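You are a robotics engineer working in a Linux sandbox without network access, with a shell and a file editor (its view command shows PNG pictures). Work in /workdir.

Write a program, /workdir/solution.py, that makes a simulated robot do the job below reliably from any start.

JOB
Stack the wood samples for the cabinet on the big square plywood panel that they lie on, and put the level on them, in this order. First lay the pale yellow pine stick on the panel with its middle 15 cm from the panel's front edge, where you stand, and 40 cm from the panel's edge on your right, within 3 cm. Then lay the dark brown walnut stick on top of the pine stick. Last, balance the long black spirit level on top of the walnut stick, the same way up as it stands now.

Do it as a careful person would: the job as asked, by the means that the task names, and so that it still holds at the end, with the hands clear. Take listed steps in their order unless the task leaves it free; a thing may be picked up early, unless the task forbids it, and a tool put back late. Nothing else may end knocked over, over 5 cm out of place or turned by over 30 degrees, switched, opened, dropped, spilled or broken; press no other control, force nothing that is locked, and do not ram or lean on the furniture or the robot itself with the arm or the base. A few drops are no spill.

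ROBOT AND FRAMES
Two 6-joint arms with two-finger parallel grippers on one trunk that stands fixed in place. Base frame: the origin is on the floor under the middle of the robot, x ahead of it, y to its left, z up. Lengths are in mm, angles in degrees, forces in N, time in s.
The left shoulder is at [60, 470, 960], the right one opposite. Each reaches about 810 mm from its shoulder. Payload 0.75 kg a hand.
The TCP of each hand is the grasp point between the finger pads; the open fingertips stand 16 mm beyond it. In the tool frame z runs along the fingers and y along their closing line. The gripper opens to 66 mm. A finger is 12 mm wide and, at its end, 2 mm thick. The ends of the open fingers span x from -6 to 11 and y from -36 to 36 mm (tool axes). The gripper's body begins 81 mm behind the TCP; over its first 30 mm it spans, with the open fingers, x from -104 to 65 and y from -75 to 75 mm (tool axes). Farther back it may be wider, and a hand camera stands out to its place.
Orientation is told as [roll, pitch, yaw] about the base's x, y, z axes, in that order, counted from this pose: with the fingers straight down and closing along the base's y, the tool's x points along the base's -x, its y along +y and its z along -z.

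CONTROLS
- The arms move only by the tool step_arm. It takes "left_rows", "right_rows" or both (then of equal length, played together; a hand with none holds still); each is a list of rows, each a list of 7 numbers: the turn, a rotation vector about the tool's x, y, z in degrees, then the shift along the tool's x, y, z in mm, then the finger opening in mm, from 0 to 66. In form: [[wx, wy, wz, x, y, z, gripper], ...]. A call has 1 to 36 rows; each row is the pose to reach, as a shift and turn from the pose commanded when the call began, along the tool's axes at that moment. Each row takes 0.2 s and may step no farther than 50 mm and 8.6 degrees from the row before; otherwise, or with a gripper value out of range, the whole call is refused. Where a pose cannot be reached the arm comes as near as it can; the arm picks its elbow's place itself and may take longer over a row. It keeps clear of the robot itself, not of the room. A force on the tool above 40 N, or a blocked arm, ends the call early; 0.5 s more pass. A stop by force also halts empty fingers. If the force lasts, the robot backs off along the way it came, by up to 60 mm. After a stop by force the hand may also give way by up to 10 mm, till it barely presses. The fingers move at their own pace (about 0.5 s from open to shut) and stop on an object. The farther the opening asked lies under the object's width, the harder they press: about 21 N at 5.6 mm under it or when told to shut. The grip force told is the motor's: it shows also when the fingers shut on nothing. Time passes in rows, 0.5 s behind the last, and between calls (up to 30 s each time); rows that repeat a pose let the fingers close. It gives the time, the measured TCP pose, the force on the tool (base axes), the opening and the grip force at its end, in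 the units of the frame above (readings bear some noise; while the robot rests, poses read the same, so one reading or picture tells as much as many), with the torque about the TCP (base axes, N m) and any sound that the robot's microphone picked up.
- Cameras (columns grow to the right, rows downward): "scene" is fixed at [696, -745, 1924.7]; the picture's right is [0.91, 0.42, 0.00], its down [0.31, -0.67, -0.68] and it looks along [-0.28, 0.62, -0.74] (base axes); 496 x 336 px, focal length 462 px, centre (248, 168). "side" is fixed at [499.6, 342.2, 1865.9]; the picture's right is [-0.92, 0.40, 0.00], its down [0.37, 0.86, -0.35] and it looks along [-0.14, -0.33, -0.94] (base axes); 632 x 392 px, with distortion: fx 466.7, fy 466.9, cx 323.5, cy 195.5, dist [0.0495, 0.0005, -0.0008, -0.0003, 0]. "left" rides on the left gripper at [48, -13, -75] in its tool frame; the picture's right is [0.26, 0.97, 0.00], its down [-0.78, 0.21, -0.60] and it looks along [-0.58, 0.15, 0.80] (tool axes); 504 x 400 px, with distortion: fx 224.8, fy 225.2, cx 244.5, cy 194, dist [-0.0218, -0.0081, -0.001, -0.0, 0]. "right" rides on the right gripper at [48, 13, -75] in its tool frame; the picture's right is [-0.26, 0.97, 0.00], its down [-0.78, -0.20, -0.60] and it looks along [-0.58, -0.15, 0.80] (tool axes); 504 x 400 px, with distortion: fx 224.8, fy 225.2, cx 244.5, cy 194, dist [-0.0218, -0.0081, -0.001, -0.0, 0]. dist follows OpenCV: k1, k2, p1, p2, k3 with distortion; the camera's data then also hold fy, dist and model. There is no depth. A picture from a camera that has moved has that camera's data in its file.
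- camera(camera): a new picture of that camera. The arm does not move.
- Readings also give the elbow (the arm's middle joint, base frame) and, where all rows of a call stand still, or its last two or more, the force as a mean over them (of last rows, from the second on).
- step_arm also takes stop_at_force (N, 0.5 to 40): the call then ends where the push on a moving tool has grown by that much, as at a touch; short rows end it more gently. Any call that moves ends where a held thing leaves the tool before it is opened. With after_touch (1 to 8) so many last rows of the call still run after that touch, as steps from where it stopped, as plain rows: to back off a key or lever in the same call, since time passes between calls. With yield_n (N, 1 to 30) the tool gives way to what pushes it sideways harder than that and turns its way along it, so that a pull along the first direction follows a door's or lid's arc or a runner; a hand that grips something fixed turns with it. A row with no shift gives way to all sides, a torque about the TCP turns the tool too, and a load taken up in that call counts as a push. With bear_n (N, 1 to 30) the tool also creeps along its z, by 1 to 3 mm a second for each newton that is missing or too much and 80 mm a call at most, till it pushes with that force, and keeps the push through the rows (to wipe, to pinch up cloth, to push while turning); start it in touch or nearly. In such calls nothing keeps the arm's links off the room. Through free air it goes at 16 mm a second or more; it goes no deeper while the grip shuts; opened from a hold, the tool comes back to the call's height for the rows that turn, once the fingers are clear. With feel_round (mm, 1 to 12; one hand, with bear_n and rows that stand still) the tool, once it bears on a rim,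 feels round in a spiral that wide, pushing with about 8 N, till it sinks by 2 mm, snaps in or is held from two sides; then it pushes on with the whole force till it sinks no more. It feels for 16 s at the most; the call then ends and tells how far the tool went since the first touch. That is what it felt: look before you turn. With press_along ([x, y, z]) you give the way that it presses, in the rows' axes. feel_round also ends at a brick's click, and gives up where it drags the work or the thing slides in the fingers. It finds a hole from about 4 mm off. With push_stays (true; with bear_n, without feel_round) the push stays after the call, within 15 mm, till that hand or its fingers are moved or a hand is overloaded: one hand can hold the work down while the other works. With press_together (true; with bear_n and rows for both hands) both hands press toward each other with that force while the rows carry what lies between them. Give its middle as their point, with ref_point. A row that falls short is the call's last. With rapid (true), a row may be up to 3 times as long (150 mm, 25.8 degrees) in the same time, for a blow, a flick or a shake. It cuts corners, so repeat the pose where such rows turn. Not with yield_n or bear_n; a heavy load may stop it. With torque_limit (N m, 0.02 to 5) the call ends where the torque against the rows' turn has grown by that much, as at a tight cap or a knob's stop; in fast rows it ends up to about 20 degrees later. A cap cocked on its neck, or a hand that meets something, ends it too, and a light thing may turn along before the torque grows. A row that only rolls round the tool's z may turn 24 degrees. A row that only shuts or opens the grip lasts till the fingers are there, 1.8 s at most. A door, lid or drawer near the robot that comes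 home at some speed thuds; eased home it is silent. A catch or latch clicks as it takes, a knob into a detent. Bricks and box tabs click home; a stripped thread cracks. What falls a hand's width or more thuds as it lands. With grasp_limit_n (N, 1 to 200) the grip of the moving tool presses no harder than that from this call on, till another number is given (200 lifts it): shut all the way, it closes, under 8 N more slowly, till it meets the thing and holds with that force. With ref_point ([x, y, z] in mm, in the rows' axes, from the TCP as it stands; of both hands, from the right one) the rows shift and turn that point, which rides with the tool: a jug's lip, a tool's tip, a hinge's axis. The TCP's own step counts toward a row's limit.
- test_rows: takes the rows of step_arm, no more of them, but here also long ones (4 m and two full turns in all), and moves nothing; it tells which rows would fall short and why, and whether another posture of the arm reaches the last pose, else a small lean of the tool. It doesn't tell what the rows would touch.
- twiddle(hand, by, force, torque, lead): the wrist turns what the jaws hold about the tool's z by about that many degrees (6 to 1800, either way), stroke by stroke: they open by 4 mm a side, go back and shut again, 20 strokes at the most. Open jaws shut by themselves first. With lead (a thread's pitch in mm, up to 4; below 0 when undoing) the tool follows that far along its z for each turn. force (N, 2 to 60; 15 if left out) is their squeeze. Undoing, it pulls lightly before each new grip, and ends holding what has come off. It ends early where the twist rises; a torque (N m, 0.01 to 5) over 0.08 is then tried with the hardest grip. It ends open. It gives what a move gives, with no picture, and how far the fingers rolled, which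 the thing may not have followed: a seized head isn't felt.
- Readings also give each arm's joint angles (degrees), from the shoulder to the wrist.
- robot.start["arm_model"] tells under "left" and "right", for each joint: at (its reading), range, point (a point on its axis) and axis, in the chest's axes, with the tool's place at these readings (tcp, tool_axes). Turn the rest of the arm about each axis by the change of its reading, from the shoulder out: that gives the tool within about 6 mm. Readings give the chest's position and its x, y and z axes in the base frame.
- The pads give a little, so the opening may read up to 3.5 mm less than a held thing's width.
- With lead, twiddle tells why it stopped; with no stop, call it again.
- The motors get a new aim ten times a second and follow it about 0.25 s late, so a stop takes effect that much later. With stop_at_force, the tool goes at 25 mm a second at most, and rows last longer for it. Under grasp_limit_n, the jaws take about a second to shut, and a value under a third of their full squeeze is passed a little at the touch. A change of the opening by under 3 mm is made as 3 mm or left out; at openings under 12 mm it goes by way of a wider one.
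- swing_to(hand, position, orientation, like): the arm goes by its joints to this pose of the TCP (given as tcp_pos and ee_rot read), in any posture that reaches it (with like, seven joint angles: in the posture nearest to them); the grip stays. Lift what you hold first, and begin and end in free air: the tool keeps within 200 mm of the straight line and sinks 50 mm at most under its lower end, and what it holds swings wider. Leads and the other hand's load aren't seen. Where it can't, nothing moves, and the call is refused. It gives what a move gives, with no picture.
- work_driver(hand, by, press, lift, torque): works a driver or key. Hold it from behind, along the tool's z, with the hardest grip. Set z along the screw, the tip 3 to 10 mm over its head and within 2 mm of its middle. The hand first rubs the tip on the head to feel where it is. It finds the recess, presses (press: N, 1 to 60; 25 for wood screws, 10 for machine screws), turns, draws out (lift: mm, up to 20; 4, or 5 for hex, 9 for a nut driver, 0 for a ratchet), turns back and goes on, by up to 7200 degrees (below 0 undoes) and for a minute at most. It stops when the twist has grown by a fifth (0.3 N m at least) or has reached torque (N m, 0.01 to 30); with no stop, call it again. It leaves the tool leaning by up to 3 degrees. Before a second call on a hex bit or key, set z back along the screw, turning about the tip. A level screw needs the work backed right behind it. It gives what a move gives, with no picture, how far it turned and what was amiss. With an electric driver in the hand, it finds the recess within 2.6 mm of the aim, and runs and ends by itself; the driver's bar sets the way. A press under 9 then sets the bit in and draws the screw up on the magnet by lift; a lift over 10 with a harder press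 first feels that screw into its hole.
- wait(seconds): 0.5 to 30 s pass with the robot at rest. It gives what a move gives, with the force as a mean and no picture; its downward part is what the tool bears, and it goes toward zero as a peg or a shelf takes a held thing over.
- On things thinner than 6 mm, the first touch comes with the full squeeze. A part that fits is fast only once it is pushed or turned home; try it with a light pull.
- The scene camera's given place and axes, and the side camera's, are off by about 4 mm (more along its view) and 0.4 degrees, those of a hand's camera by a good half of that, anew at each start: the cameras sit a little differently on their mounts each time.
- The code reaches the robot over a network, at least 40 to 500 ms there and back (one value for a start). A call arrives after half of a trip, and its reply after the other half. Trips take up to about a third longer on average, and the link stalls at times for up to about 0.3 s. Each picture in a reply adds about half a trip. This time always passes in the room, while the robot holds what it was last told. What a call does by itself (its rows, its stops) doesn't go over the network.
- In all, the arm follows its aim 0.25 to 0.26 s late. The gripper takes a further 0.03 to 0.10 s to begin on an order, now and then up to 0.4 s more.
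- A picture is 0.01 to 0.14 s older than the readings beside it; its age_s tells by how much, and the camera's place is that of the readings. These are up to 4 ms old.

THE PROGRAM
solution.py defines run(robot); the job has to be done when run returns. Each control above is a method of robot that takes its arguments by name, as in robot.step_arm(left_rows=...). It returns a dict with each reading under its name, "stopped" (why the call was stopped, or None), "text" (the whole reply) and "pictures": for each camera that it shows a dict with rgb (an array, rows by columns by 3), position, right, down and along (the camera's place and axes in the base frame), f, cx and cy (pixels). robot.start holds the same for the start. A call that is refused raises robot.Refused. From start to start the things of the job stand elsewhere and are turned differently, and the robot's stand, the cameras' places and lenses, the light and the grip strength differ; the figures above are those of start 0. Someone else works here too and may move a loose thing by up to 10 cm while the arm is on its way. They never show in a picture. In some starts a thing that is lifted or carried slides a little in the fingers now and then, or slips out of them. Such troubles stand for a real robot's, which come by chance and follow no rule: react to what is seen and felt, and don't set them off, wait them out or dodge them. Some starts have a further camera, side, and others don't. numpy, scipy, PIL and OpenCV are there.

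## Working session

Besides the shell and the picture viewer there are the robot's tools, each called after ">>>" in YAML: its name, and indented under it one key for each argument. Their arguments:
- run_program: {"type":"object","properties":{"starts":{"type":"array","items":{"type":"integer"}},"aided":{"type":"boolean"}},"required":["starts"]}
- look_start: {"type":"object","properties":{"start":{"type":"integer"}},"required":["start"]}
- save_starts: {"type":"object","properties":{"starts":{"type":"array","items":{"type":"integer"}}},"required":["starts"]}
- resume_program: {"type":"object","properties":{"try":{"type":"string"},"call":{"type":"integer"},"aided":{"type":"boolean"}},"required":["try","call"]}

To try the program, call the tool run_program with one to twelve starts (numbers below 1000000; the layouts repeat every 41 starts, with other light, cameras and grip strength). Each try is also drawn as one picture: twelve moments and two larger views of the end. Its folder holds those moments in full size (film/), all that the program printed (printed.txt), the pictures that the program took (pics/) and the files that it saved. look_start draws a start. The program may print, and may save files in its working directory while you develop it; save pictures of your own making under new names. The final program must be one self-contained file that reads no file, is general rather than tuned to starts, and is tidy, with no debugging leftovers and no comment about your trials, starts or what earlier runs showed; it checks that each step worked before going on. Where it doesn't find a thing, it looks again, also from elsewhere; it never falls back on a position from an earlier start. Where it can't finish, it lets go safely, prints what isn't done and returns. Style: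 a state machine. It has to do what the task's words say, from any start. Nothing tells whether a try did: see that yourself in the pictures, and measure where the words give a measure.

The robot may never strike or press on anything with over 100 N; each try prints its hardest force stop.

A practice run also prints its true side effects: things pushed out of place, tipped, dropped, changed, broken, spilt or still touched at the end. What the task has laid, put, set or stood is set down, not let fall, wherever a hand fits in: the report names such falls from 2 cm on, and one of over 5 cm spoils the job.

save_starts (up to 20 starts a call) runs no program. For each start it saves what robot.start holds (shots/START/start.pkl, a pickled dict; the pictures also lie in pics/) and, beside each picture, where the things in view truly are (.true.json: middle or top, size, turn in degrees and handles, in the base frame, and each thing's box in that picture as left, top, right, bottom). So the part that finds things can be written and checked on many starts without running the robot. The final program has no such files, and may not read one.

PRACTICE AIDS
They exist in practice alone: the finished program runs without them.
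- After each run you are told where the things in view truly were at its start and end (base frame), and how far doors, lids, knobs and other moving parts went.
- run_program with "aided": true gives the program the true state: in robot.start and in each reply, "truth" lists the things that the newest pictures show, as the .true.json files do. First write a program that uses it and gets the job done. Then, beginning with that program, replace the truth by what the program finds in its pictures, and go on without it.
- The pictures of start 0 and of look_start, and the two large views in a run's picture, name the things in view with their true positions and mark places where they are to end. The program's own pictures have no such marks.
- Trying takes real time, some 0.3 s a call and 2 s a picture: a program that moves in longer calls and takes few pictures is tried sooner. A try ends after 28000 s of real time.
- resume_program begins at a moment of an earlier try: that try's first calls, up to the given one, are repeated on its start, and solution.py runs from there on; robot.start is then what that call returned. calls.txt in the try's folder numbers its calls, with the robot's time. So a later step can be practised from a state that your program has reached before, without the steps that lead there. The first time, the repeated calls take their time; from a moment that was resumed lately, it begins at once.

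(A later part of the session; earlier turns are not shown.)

View /workdir/v/a.png

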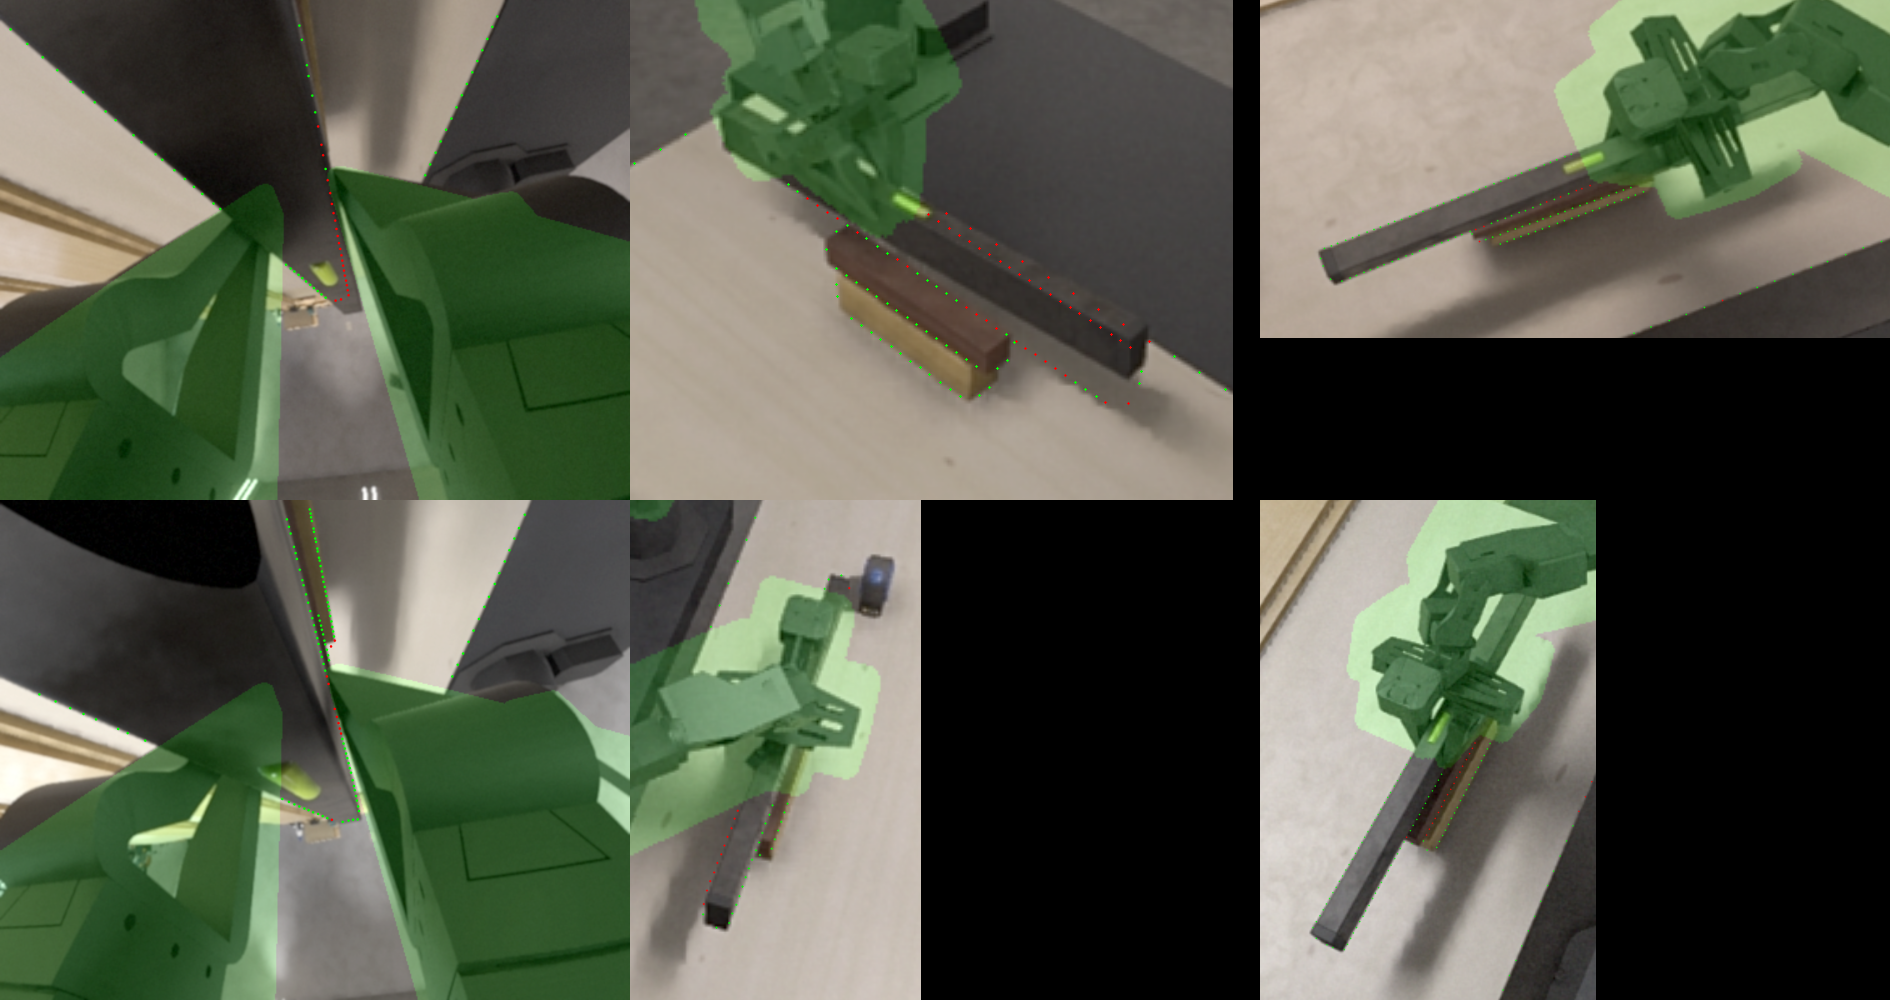

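```bash
cd /workdir && ls && wc -l src/*.py && cat src/a_base.py src/b_vision.py
```

```text
_mod.py
bench.py
build.sh
colstat.py
data.py
dev.py
devrun.py
dump.py
dump2.py
exp1.py
exp2.py
gaps.py
lib0.py
mont.py
pics
plot.py
reach.py
rec.py
replay.py
runs
seg.py
shots
solution.py
src
start0
summ.py
t1.py
t10.py
t11.py
t12.py
t13.py
t14.py
t15.py
t2.py
t3.py
t4.py
t5.py
t6.py
t7.py
t8.py
t9.py
v
  145 src/a_base.py
  443 src/b_vision.py
  205 src/c_arm.py
  219 src/d_world.py
  333 src/e_plan.py
  284 src/f_job.py
 1629 total
"""Stack the pine stick, the walnut stick and the spirit level on the plywood panel.

Lengths are in mm and angles in degrees.  Poses are 4x4 matrices in the base frame.  A thing's
own x runs along its length and its z points up.
"""
import contextlib
import functools
import heapq
import itertools
from dataclasses import dataclass
from enum import Enum, auto

import cv2
import numpy as np
from scipy.spatial.transform import Rotation

ORDER = ("pine", "walnut", "level")
SIZES = {"pine": (170.0, 39.0, 46.0), "walnut": (204.0, 32.0, 30.5), "level": (472.0, 24.0, 46.0)}
PANEL_SIDE = 1525.0
PANEL_TOP = 932.0
GOAL_ON_PANEL = (150.0, 400.0)  # from the front edge, from the right edge
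HANDS = ("left", "right")
FULL_OPENING = 66.0

UP = np.array([0.0, 0.0, 1.0])
FINGERS_DOWN = np.diag([-1.0, 1.0, -1.0])
END_FOR_END = np.diag([-1.0, -1.0, 1.0, 1.0])


# ---------------------------------------------------------------- geometry

def turn(vector):
    return Rotation.from_rotvec(vector, degrees=True).as_matrix()


def turn_of(matrix):
    return Rotation.from_matrix(matrix).as_rotvec(degrees=True)


def make_pose(position, axes=None):
    pose = np.eye(4)
    pose[:3, 3] = position
    if axes is not None:
        pose[:3, :3] = axes
    return pose


def flat_pose(x, y, z, yaw):
    """An upright pose, or many if arrays are given."""
    x, y, z, yaw = np.broadcast_arrays(x, y, z, np.radians(yaw))
    poses = np.zeros(x.shape + (4, 4))
    poses[..., 0, 0] = poses[..., 1, 1] = np.cos(yaw)
    poses[..., 1, 0], poses[..., 0, 1] = np.sin(yaw), -np.sin(yaw)
    poses[..., 2, 2] = poses[..., 3, 3] = 1.0
    poses[..., :3, 3] = np.stack([x, y, z], -1)
    return poses


def inverse(pose):
    return make_pose(-pose[:3, :3].T @ pose[:3, 3], pose[:3, :3].T)


def carry(pose, points):
    """Points given in the axes of a pose, or of each of many poses, in the base frame."""
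    if pose.ndim == 2:
        return points @ pose[:3, :3].T + pose[:3, 3]
    return points @ pose[..., :3, :3].swapaxes(-1, -2) + pose[..., None, :3, 3]


def nudged(pose, change):
    """The pose shifted by change[:3] and turned about its own origin by change[3:]."""
    return make_pose(pose[:3, 3] + change[:3], turn(change[3:]) @ pose[:3, :3])


def raised(pose, height):
    return make_pose(pose[:3, 3] + height * UP, pose[:3, :3])


def at_height(pose, z):
    return raised(pose, z - pose[2, 3])


def change_between(start, end):
    return np.r_[end[:3, 3] - start[:3, 3], turn_of(end[:3, :3] @ start[:3, :3].T)]


def yaw_of(pose):
    return np.degrees(np.arctan2(pose[..., 1, 0], pose[..., 0, 0]))


def wrap(angle, period=360.0):
    return (angle + period / 2) % period - period / 2


def ramp(value, zero, one):
    return np.clip((value - zero) / (one - zero), 0.0, 1.0)


def split(path, most):
    """A path in stretches of about equal length, each of so many poses at the most."""
    return np.array_split(path, -(-len(path) // most))


def box_corners(low, high):
    return np.array(list(itertools.product(*zip(low, high))), float)


@dataclass(eq=False)
class Thing:
    name: str
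    size: np.ndarray
    pose: np.ndarray

    @property
    def middle(self):
        return self.pose[:3, 3]

    @property
    def top(self):
        return self.corners()[:, 2].max()

    @property
    def bottom(self):
        return self.corners()[:, 2].min()

    def corners(self):
        return carry(self.pose, box_corners(-self.size / 2, self.size / 2))

    def at(self, pose):
        return Thing(self.name, self.size, pose)

    def underside(self, margin=0.0):
        """Points all over the underside, widened by a margin, in the thing's own axes."""
        length, width = self.size[:2] / 2 + margin
        along = np.linspace(-length, length, int(length / 12) + 1)
        across = (-width, 0.0, width) if margin else (-width, width)
        return np.array(list(itertools.product(along, across, (-self.size[2] / 2,))))

    def offset_on(self, other):
        """The middle's place in the other thing's axes, counted from the middle of its top."""
        return carry(inverse(other.pose), self.middle) - UP * (other.size[2] + self.size[2]) / 2

    def lies_on(self, other):
        along, across, height = self.offset_on(other)
        return abs(along) < other.size[0] / 2 and abs(across) < other.size[1] / 2 + 3 and abs(height) < 8


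# ---------------------------------------------------------------- pictures

def finger_corners(side, opening):
    """Corners of a hull round one finger, in tool axes."""
    rings = ((17, -3, 8, 0, 3), (-55, -36, 22, 7, 32), (-80, -42, 26, 7, 34))
    return np.vstack([box_corners((x0, side * (opening / 2 + y0), z), (x1, side * (opening / 2 + y1), z))
                      for z, x0, x1, y0, y1 in rings])


def sample(image, pixels):
    """Bilinear values of an image at pixels of any shape (..., 2)."""
    flat = np.ascontiguousarray(pixels, np.float32).reshape(-1, 2)
    padded = np.zeros((-(-max(len(flat), 1) // 1024) * 1024, 2), np.float32)
    padded[:len(flat)] = flat
    values = cv2.remap(image, padded.reshape(-1, 1024, 2), None, cv2.INTER_LINEAR,
                       borderMode=cv2.BORDER_REPLICATE)
    return values.reshape((-1,) + image.shape[2:])[:len(flat)].reshape(pixels.shape[:-1] + image.shape[2:])


def camera_pose(picture):
    axes = np.array([picture["right"], picture["down"], picture["along"]]).T
    return make_pose(picture["position"], Rotation.from_matrix(axes).as_matrix())


class View:
    """A picture, its colour classes, and the pose of the mount that its camera rides on.

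    The mount of a hand camera is the tool; a fixed camera is its own mount.
    """

    def __init__(self, name, picture, on_mount):
        self.name = name
        self.rgb = picture["rgb"].astype(np.float32)
        self.focal = np.array([picture["f"], picture.get("fy", picture["f"])])
        self.centre = np.array([picture["cx"], picture["cy"]]) - 0.5
        self.dist = np.asarray(picture.get("dist", np.zeros(5)), float)
        self.on_mount = on_mount
        self.told = camera_pose(picture) @ inverse(on_mount)
        self.mount = self.told
        self.clear = np.ones(self.rgb.shape[:2], np.float32)
        self.classes = {}

    @property
    def camera(self):
        return self.mount @ self.on_mount

    def project(self, points, camera=None):
        """Pixels of points; those that the lens cannot take in get a pixel far outside."""
        local = carry(np.linalg.inv(self.camera if camera is None else camera), points)
        depth = np.maximum(local[..., 2], 1e-3)
        x, y = local[..., 0] / depth, local[..., 1] / depth
        valid = (local[..., 2] > 5) & (x * x + y * y < 3.2)
        x, y = x * valid, y * valid
        k1, k2, p1, p2, k3 = self.dist
        r2 = x * x + y * y
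        scale = 1 + r2 * (k1 + r2 * (k2 + r2 * k3))
        bent = np.stack([x * scale + 2 * p1 * x * y + p2 * (r2 + 2 * x * x),
                         y * scale + p1 * (r2 + 2 * y * y) + 2 * p2 * x * y], -1)
        return np.where(valid[..., None], bent * self.focal + self.centre, -1e4)

    def shows(self, pixels, border=3):
        height, width = self.clear.shape
        inside = ((pixels >= border) & (pixels < (width - border, height - border))).all(-1)
        return inside & (sample(self.clear, pixels) > 0.5)

    def hide(self, corners, margin):
        """Mark the picture of a convex part of the robot as hidden."""
        mix = np.linspace(0, 1, 9)[:, None, None, None]
        pixels = self.project(mix * corners[:, None] + (1 - mix) * corners[None]).reshape(-1, 2)
        pixels = pixels[pixels[:, 0] > -1e3]
        if len(pixels) > 2:
            hull = cv2.convexHull(np.round(pixels).astype(np.int32))
            cv2.fillConvexPoly(self.clear, hull, 0)
            cv2.polylines(self.clear, [hull], True, 0, 2 * margin + 1)

    def fill_patches(self):
        """Take light spots within a small patch of something else for part of it, not for bare panel."""
        other = ((self.classes["panel"] < 0.4) & (self.clear > 0)).astype(np.uint8)
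        for contour in cv2.findContours(other, cv2.RETR_LIST, cv2.CHAIN_APPROX_SIMPLE)[0]:
            if max(cv2.boundingRect(contour)[2:]) < 70:
                cv2.fillConvexPoly(self.classes["panel"], cv2.convexHull(contour), 0)

    def classify(self):
        """Sort the pixels by their colour relative to the bare panel's, which cancels the light."""
        smooth = cv2.GaussianBlur(self.rgb, (0, 0), 0.8) + 2
        ground = np.stack(np.meshgrid(np.arange(260, 700, 8), np.arange(-700, 700, 8), PANEL_TOP), -1)
        pixels = self.project(ground.reshape(-1, 3))
        colours = sample(smooth, pixels[self.shows(pixels)])
        if len(colours) < 50:
            colours = smooth[::4, ::4].reshape(-1, 3)
        colours = colours[colours[:, 1] > 0.65 * np.percentile(colours[:, 1], 90)]
        blueness = np.log(colours[:, 2] / colours[:, 0])
        self.white = np.median(colours[blueness > np.percentile(blueness, 80) - 0.08], 0)
        red, light, blue = np.moveaxis(np.log(smooth / self.white), -1, 0)
        red, blue = red - light, blue - light
        vial = ramp(-red, 0.03, 0.09) * ramp(-blue, 0.12, 0.3) * ramp(light, -1.0, -0.7)
        grey = ramp(np.abs(red), 0.15, 0.08) * ramp(blue, -0.25, -0.12)
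        self.classes = {
            "pine": ramp(-blue, 0.24, 0.33) * ramp(red, 0.0, 0.05) * ramp(red + 0.5 * blue, 0.06, 0.0)
            * ramp(light, -2.2, -1.8),
            "walnut": ramp(red, 0.08, 0.16) * ramp(red + 0.5 * blue, 0.03, 0.1) * ramp(light, -0.35, -0.6),
            "level": np.maximum(grey * ramp(light, -0.4, -0.7), vial),
            "vial": vial,
            "panel": ramp(light, -0.75, -0.45) * ramp(blue, -0.17, -0.09) * ramp(red, 0.13, 0.07),
        }
        self.classes["bare"] = self.classes["panel"] * ramp(light, -0.4, -0.25)
        self.classes = {name: value.astype(np.float32) for name, value in self.classes.items()}


# ---------------------------------------------------------------- outlines

def outline_edges(thing, eye):
    """The edges that bound a thing as seen from the eye, as (start, end, a point inside)."""
    if thing.name == "panel":
        corner, back, left = carry(thing.pose, np.array([[0, 0, 0], [330, 0, 0], [0, PANEL_SIDE, 0.0]]))
        inside = carry(thing.pose, np.array([40.0, 40.0, 0.0])) - corner
        return [(corner, back, inside), (corner, left, inside)]
    half = thing.size / 2
    local_eye = carry(inverse(thing.pose), eye)
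    edges = []
    for along in range(3):
        a, b = (along + 1) % 3, (along + 2) % 3
        for sign_a, sign_b in itertools.product((-1, 1), repeat=2):
            if (sign_a * local_eye[a] > half[a]) != (sign_b * local_eye[b] > half[b]):
                ends = np.zeros((2, 3))
                ends[:, along] = -half[along], half[along]
                ends[:, a], ends[:, b] = sign_a * half[a], sign_b * half[b]
                inward = -thing.pose[:3, :3] @ ends.mean(0)
                edges.append((*carry(thing.pose, ends), inward))
    return edges


def blocked(eye, points, thing):
    """Which lines of sight from the eye to the points pass through the thing."""
    into = inverse(thing.pose)
    start = carry(into, eye)
    rays = carry(into, points) - start
    rays[np.abs(rays) < 1e-9] = 1e-9
    hits = (np.array([[[-1.0]], [[1.0]]]) * (thing.size / 2 + 1.0) - start) / rays
    enter, leave = hits.min(0).max(-1), hits.max(0).min(-1)
    return (enter < leave) & (leave > 0) & (enter < 0.995)


def seen_against(eye, points, panel):
    """Which lines of sight from the eye through the points end on the panel."""
    rays = points - eye
    hits = eye + rays * (PANEL_TOP - eye[2]) / np.minimum(rays[:, 2:], -1e-3)
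    on_panel = carry(inverse(panel.pose), hits)[:, :2]
    return np.all((on_panel > 0) & (on_panel < PANEL_SIDE), 1)


def outline(view, thing, others, spacing=4.0):
    """Visible points on a thing's outline: where they are, their pixels, outward normals and worth.

    A normal's length is the unit in which its edge is sought: a pixel, or more close to the lens.
    """
    eye = view.camera[:3, 3]
    found = [np.zeros((0, 8))]
    for start, end, inward in outline_edges(thing, eye):
        length = np.linalg.norm(end - start)
        points = np.linspace(start, end, int(length / 1.5))
        pixels = view.project(points)
        tangents = view.project(points + (end - start) / length) - pixels
        speeds = np.linalg.norm(tangents, axis=1)
        usable = view.shows(pixels) & (speeds > 0.02) & (speeds < 50)
        units = np.clip(0.6 * view.focal[0] / np.linalg.norm(points - eye, axis=1), 1.0, 4.0)
        run = np.cumsum(1.5 * np.where(usable, speeds, 0) / units)
        step = spacing * (2.5 if thing.name == "panel" else 1.0)
        keep = usable & (np.diff(np.floor(run / step), prepend=0) > 0) & (run > 2) & (run < run[-1] - 2)
        points, pixels, tangents = points[keep], pixels[keep], tangents[keep] / speeds[keep, None]
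        normals = tangents[:, ::-1] * (1, -1) * units[keep, None]
        towards = view.project(points + inward / np.linalg.norm(inward)) - pixels
        normals *= -np.sign((normals * towards).sum(1))[:, None]
        # The level's shadow, which falls toward the robot, is as dark as the level itself.
        shaded = thing.name == "level" and inward[0] > 0.25 * np.linalg.norm(inward[:2])
        found.append(np.c_[points, pixels, normals, np.full(len(points), 0.1 if shaded else 1.0)])
    found = np.vstack(found)
    pixel_size = np.linalg.norm(found[:, :3] - eye, axis=1, keepdims=True) / view.focal[0]
    inside = found[:, :3] - 2.5 * pixel_size * found[:, 5:7] @ view.camera[:3, :2].T
    for other in others:
        if other.name not in (thing.name, "panel"):
            free = ~blocked(eye, found[:, :3], other) & ~blocked(eye, inside, other)
            found, inside = found[free], inside[free]
        elif other.name == "panel" and thing.name == "level":
            found[~seen_against(eye, found[:, :3], other), 7] = 0.1  # the floor is as dark, too
    return np.split(found, [3, 5, 7], 1)


def class_step(view, name, pixels, normals):
    """How clearly the thing's colour ends at these pixels (-1 to 1)."""
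    depths = np.array([1.5, 3.0])[:, None] * normals[..., None, :]
    inner = sample(view.classes[name], pixels[..., None, :] - depths).mean(-1)
    outer = sample(view.classes[name], pixels[..., None, :] + depths).mean(-1)
    return inner - outer


def find_edges(view, name, pixels, normals, reach):
    """For each outline point, the offset along its normal of the real edge, and its weight."""
    offsets = np.arange(-reach, reach + 0.1, 0.5)
    line = pixels[:, None] + offsets[:, None] * normals[:, None]
    normal = normals[:, None]
    rows = np.arange(len(pixels))
    nearness = np.exp(-0.5 * (offsets / reach) ** 2)
    seen = view.shows(line, 2) & view.shows(line + 2 * normal, 0) & view.shows(line - 2 * normal, 0)
    step = class_step(view, name, line, normal) * seen
    if reach > 4:
        best = (step * nearness).argmax(1)
        return offsets[best], ramp(step[rows, best], 0.3, 0.7)
    along = normal[..., ::-1] * (1, -1)
    change = sum(sample(view.rgb, line + shift * along + 0.75 * normal)
                 - sample(view.rgb, line + shift * along - 0.75 * normal) for shift in (-1.3, 0, 1.3))
    strength = np.linalg.norm(change / (3 * view.white), axis=-1) * seen
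    best = np.clip((strength * nearness * (step > 0.15)).argmax(1), 1, len(offsets) - 2)
    before, peak, after = (strength[rows, best + k] for k in (-1, 0, 1))
    fine = np.clip(0.25 * (after - before) / np.maximum(2 * peak - before - after, 1e-4), -0.5, 0.5)
    return offsets[best] + fine, ramp(step[rows, best], 0.15, 0.5) * ramp(peak, 0.04, 0.12)


def on_back(level, along):
    """Points on the middle line of the level's top."""
    return carry(level.pose, np.outer(along, (1, 0, 0)) + UP * (level.size[2] / 2 + 1))


def find_vial(view, level):
    """The vial marks the level's middle: its offset along the level, told like that of an edge point."""
    along = np.arange(-60.0, 61.0, 1.0)
    points = on_back(level, along)
    pixels = view.project(points)
    vial = along[sample(view.classes["vial"], pixels) > 0.3]
    offset = vial.mean() if len(vial) else 0.0
    whole = 34 < len(vial) < 53 and view.shows(pixels[np.abs(along - offset) < 26]).all()
    return [values[:int(whole)] for values in (points[60:], pixels[60:], pixels[64:] - pixels[60], np.array([offset / 4]),
                                               np.array([2.0]))]


def measure(view, thing, others, reach):
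    """Points of a thing, their pixels and normals, how far off they are found, and their weights."""
    points, pixels, normals, worth = outline(view, thing, others)
    offsets, weights = find_edges(view, thing.name, pixels, normals, reach)
    found = [points, pixels, normals, offsets, weights * worth[:, 0]]
    return [np.concatenate(pair) for pair in zip(found, find_vial(view, thing))] if thing.name == "level" else found


def edge_rows(view, points, pixels, normals, pivot):
    """How the points' offsets along their normals change with a shift and a turn about the pivot."""
    slopes = np.stack([((view.project(points + 0.1 * axis) - pixels) * normals).sum(1) * 10
                       for axis in np.eye(3)], 1) / (normals ** 2).sum(1, keepdims=True)
    return np.hstack([slopes, np.radians(np.cross(points - pivot, slopes))])


def spread(shift, angle, axes=np.eye(3)):
    """Information matrix of a pose that is known to within these deviations along the axes."""
    both = np.kron(np.eye(2), axes)
    return both @ np.diag(1 / np.r_[np.broadcast_to(shift, 3), np.broadcast_to(angle, 3)] ** 2) @ both.T


def fit(views, things, priors, reaches=(12, 9, 6, 3, 3, 2.5), grips=()):
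    """Move the things and the camera mounts till the outlines lie on the edges in the pictures.

    priors maps each name to (pose, information).  A grip (hand, thing, pose in the tool,
    information) ties a held thing to the mount of that hand's camera.
    """
    names = [view.name for view in views] + [thing.name for thing in things]
    block = {name: slice(6 * i, 6 * i + 6) for i, name in enumerate(names)}
    for reach in reaches:
        poses = {view.name: view.mount for view in views} | {thing.name: thing.pose for thing in things}
        matrix, vector = np.zeros((6 * len(names),) * 2), np.zeros(6 * len(names))
        for name in names:
            pose, information = priors[name]
            matrix[block[name], block[name]] += information
            vector[block[name]] += information @ change_between(poses[name], pose)
        for hand, name, in_tool, information in grips:
            rows = np.zeros((6, len(vector)))
            rows[:, block[name]], rows[:, block[hand]] = np.eye(6), -np.eye(6)
            rows[:3, block[hand]][:, 3:] = np.radians(np.cross(np.eye(3), poses[name][:3, 3] - poses[hand][:3, 3]))
            matrix += rows.T @ information @ rows
            vector += rows.T @ information @ change_between(poses[name], poses[hand] @ in_tool)
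        measured = []
        for view, thing in itertools.product(views, things):
            points, pixels, normals, offsets, weights = measure(view, thing, things, reach)
            if len(points):
                rows = np.zeros((len(points), len(vector)))
                rows[:, block[thing.name]] = edge_rows(view, points, pixels, normals, thing.middle)
                rows[:, block[view.name]] = -edge_rows(view, points, pixels, normals, view.mount[:3, 3])
                measured.append(np.c_[rows, offsets, weights])
        measured = np.vstack(measured + [np.zeros((0, len(vector) + 2))])
        rows, offsets, weights = measured[:, :-2], measured[:, -2], measured[:, -1]
        noise = max(1.0, reach / 4)
        step = np.zeros(len(vector))
        for tolerance in (reach, reach / 2, reach / 4, reach / 4):
            weighted = rows.T * weights / (1 + ((offsets - rows @ step) / tolerance) ** 2) / noise ** 2
            total = matrix + weighted @ rows
            step = np.linalg.solve(total, vector + weighted @ offsets)
        for view in views:
            view.mount = nudged(view.mount, step[block[view.name]])
        for thing in things:
            thing.pose = nudged(thing.pose, step[block[thing.name]])
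    covariance = np.linalg.inv(total)
    return {name: covariance[block[name], block[name]] for name in names}


def on_edge(view, name, pixels, normals):
    """Which outline points lie on an edge of the thing's colour."""
    offsets, weights = find_edges(view, name, pixels, normals, 3)
    return (weights > 0.3) & (np.abs(offsets) < 1.6)


def agreement(view, thing, others):
    """How many outline points of the thing the view should show, and how many it does show."""
    _, pixels, normals, worth = outline(view, thing, others)
    return np.array([worth.sum(), worth[on_edge(view, thing.name, pixels, normals)].sum()])


def vacated(view, thing, others):
    """Along how much of the thing's back the view shows bare panel instead."""
    along = np.arange(-thing.size[0] / 2 + 6, thing.size[0] / 2 - 5, 2.0)
    points = carry(thing.pose, np.c_[along, np.zeros((len(along), 2))] + UP * thing.size[2] / 4)
    pixels = view.project(points)
    seen = view.shows(pixels)
    for other in others:
        if other.name not in (thing.name, "panel"):
            seen &= ~blocked(view.camera[:3, 3], points, other)
    return 2.0 * np.sum(seen & (sample(view.classes["bare"], pixels) > 0.5))


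def vial_vote(view, level):
    """1 if the view shows the vial on the level's top, -1 if it should but does not, else 0."""
    pixels = view.project(on_back(level, np.linspace(-10, 10, 5)))
    return np.sign(sample(view.classes["vial"], pixels).mean() - 0.3) * view.shows(pixels).all()


def aim_camera(view, things, information):
    """Move a hand camera's mount, within its doubt, to where the outlines fit the picture best."""
    outlines = [(thing.name, *outline(view, thing, things, 10.0)) for thing in things]
    root = np.linalg.cholesky(np.linalg.inv(information))
    random = np.random.default_rng(0)
    leaders = np.zeros((1, 6))
    for scatter, blur in ((1.2, 5.0), (0.5, 4.0), (0.25, 2.5), (0.12, 1.5)):
        draws = np.vstack([leaders, random.choice(leaders, 1500) + scatter * random.standard_normal((1500, 6))])
        changes = draws @ root.T
        mounts = np.tile(np.eye(4), (len(draws), 1, 1))
        mounts[:, :3, :3] = turn(changes[:, 3:]) @ view.mount[:3, :3]
        mounts[:, :3, 3] = view.mount[:3, 3] + changes[:, :3]
        scores = -0.3 * (draws ** 2).sum(1)
        for name, points, _, normals, worth in outlines:
            pixels = view.project(points, mounts @ view.on_mount)
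            depth = 1.5 * blur * normals / np.linalg.norm(normals, axis=1, keepdims=True)
            inner, outer = sample(cv2.GaussianBlur(view.classes[name], (0, 0), blur),
                                  np.stack([pixels - depth, pixels + depth]))
            scores += ((inner - outer) * view.shows(pixels)) @ worth[:, 0]
        leaders = draws[np.argsort(-scores)[:12]]
    view.mount = nudged(view.mount, root @ leaders[0])


# ---------------------------------------------------------------- searching the panel

CELL = 4.0
GRID = np.stack(np.meshgrid(np.arange(60, 960, CELL), np.arange(-1000, 900, CELL), indexing="ij"), -1)


def plan_view(views, name, heights, blend=np.mean):
    """Map from above of where the views show a colour at all of the heights; -1 where none can tell."""
    maps = []
    for view in views:
        pixels = [view.project(np.dstack([GRID, np.full(GRID.shape[:2], z)])) for z in heights]
        unseen = ~np.all([view.shows(p, 1) for p in pixels], 0)
        maps.append(np.ma.array(np.min([sample(view.classes[name], p) for p in pixels], 0), mask=unseen))
    return blend(np.ma.array(maps), 0).filled(-1).astype(np.float32)


def footprints(things, margin):
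    """Map from above of how high the things stand over the panel, each widened by a margin."""
    heights = np.zeros(GRID.shape[:2], np.float32)
    for thing in sorted(things, key=lambda thing: thing.top):
        half = thing.size / 2 + (margin, margin, 0)
        cells = (carry(thing.pose, box_corners(-half, half))[:, :2] - GRID[0, 0]) / CELL
        hull = cv2.convexHull(np.round(16 * cells[:, ::-1]).astype(np.int32))
        cv2.fillConvexPoly(heights, hull, float(thing.top - PANEL_TOP), shift=4)
    return heights


def disc(cells):
    return cv2.getStructuringElement(cv2.MORPH_ELLIPSE, (cells, cells))


def look_up(plan, points):
    """The values of a map from above under points."""
    cells = np.rint((points[..., :2] - GRID[0, 0]) / CELL).astype(int)
    return plan[np.clip(cells[..., 0], 0, plan.shape[0] - 1), np.clip(cells[..., 1], 0, plan.shape[1] - 1)]


def best_match(image, pattern, yaws, bonus=0.0):
    """Where and how turned a pattern(along, across) -> weights fits a plan view best."""
    best = (-np.inf, 0.0, 0.0, 0.0)
    steps = np.arange(-70, 71) * CELL
    x, y = np.meshgrid(steps, steps, indexing="ij")
    for yaw in yaws:
        cos, sin = np.cos(np.radians(yaw)), np.sin(np.radians(yaw))
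        kernel = pattern(x * cos + y * sin, y * cos - x * sin).astype(np.float32)
        scores = cv2.filter2D(image, -1, kernel, borderType=cv2.BORDER_CONSTANT) + bonus
        cell = np.unravel_index(scores.argmax(), scores.shape)
        best = max(best, (float(scores[cell]), *GRID[cell], float(yaw)))
    return best


def search_thing(views, name, size, foot):
    """The best place for a thing of this size that rests at this height, and how well it fits."""
    def pattern(along, across):
        gap = np.maximum(np.abs(along) - size[0] / 2, np.abs(across) - size[1] / 2)
        inside, ring = gap < -2, (gap > 5) & (gap < 18)
        return inside / inside.sum() - ring / ring.sum()

    image = plan_view(views, name, (foot + 4, foot + size[2] - 3))
    image[image < 0] = 0.3
    bonus = 0.0
    if name == "level":
        vial = np.maximum(plan_view(views, "vial", (foot + size[2],)), 0)
        bonus = 0.4 * np.sqrt(ramp(cv2.GaussianBlur(vial, (0, 0), 3.0), 0.0, 0.4))
    score, x, y, yaw = best_match(image, pattern, np.arange(0, 180, 2.5 if name == "level" else 5), bonus)
    return score, Thing(name, np.array(size), flat_pose(x, y, foot + size[2] / 2, yaw))


def search_panel(views):
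    """The panel, with its origin at its front right corner and its x running back from the robot."""
    image = plan_view(views, "panel", (PANEL_TOP,))
    image = np.pad(np.where(image < 0, 0, 2 * image - 1), 1)
    best = (-np.inf,)
    for yaw in np.arange(-30, 30.1, 1.0):
        turned = GRID @ flat_pose(0, 0, 0, yaw)[:2, :2].T
        bare = sample(image, ((turned - GRID[0, 0]) / CELL + 1)[..., ::-1])
        rise = np.convolve(bare.sum(1), np.repeat([1, -1], 6), "same")
        row = int(rise[:100].argmax())
        if rise[row] > best[0]:
            best = (rise[row], yaw, row, bare[row + 2:row + 35].mean(0))
    _, yaw, row, strip = best
    sums = np.r_[0, np.cumsum(strip)]
    columns = np.arange(len(strip))
    cover = sums[np.minimum(columns + int(PANEL_SIDE / CELL), len(strip))] - sums[columns]
    column = int((cover + 1e-4 * columns).argmax())
    corner = make_pose((*(GRID[row, column] - CELL / 2), 0))
    return Thing("panel", np.zeros(3), flat_pose(0, 0, PANEL_TOP, yaw) @ corner)
```

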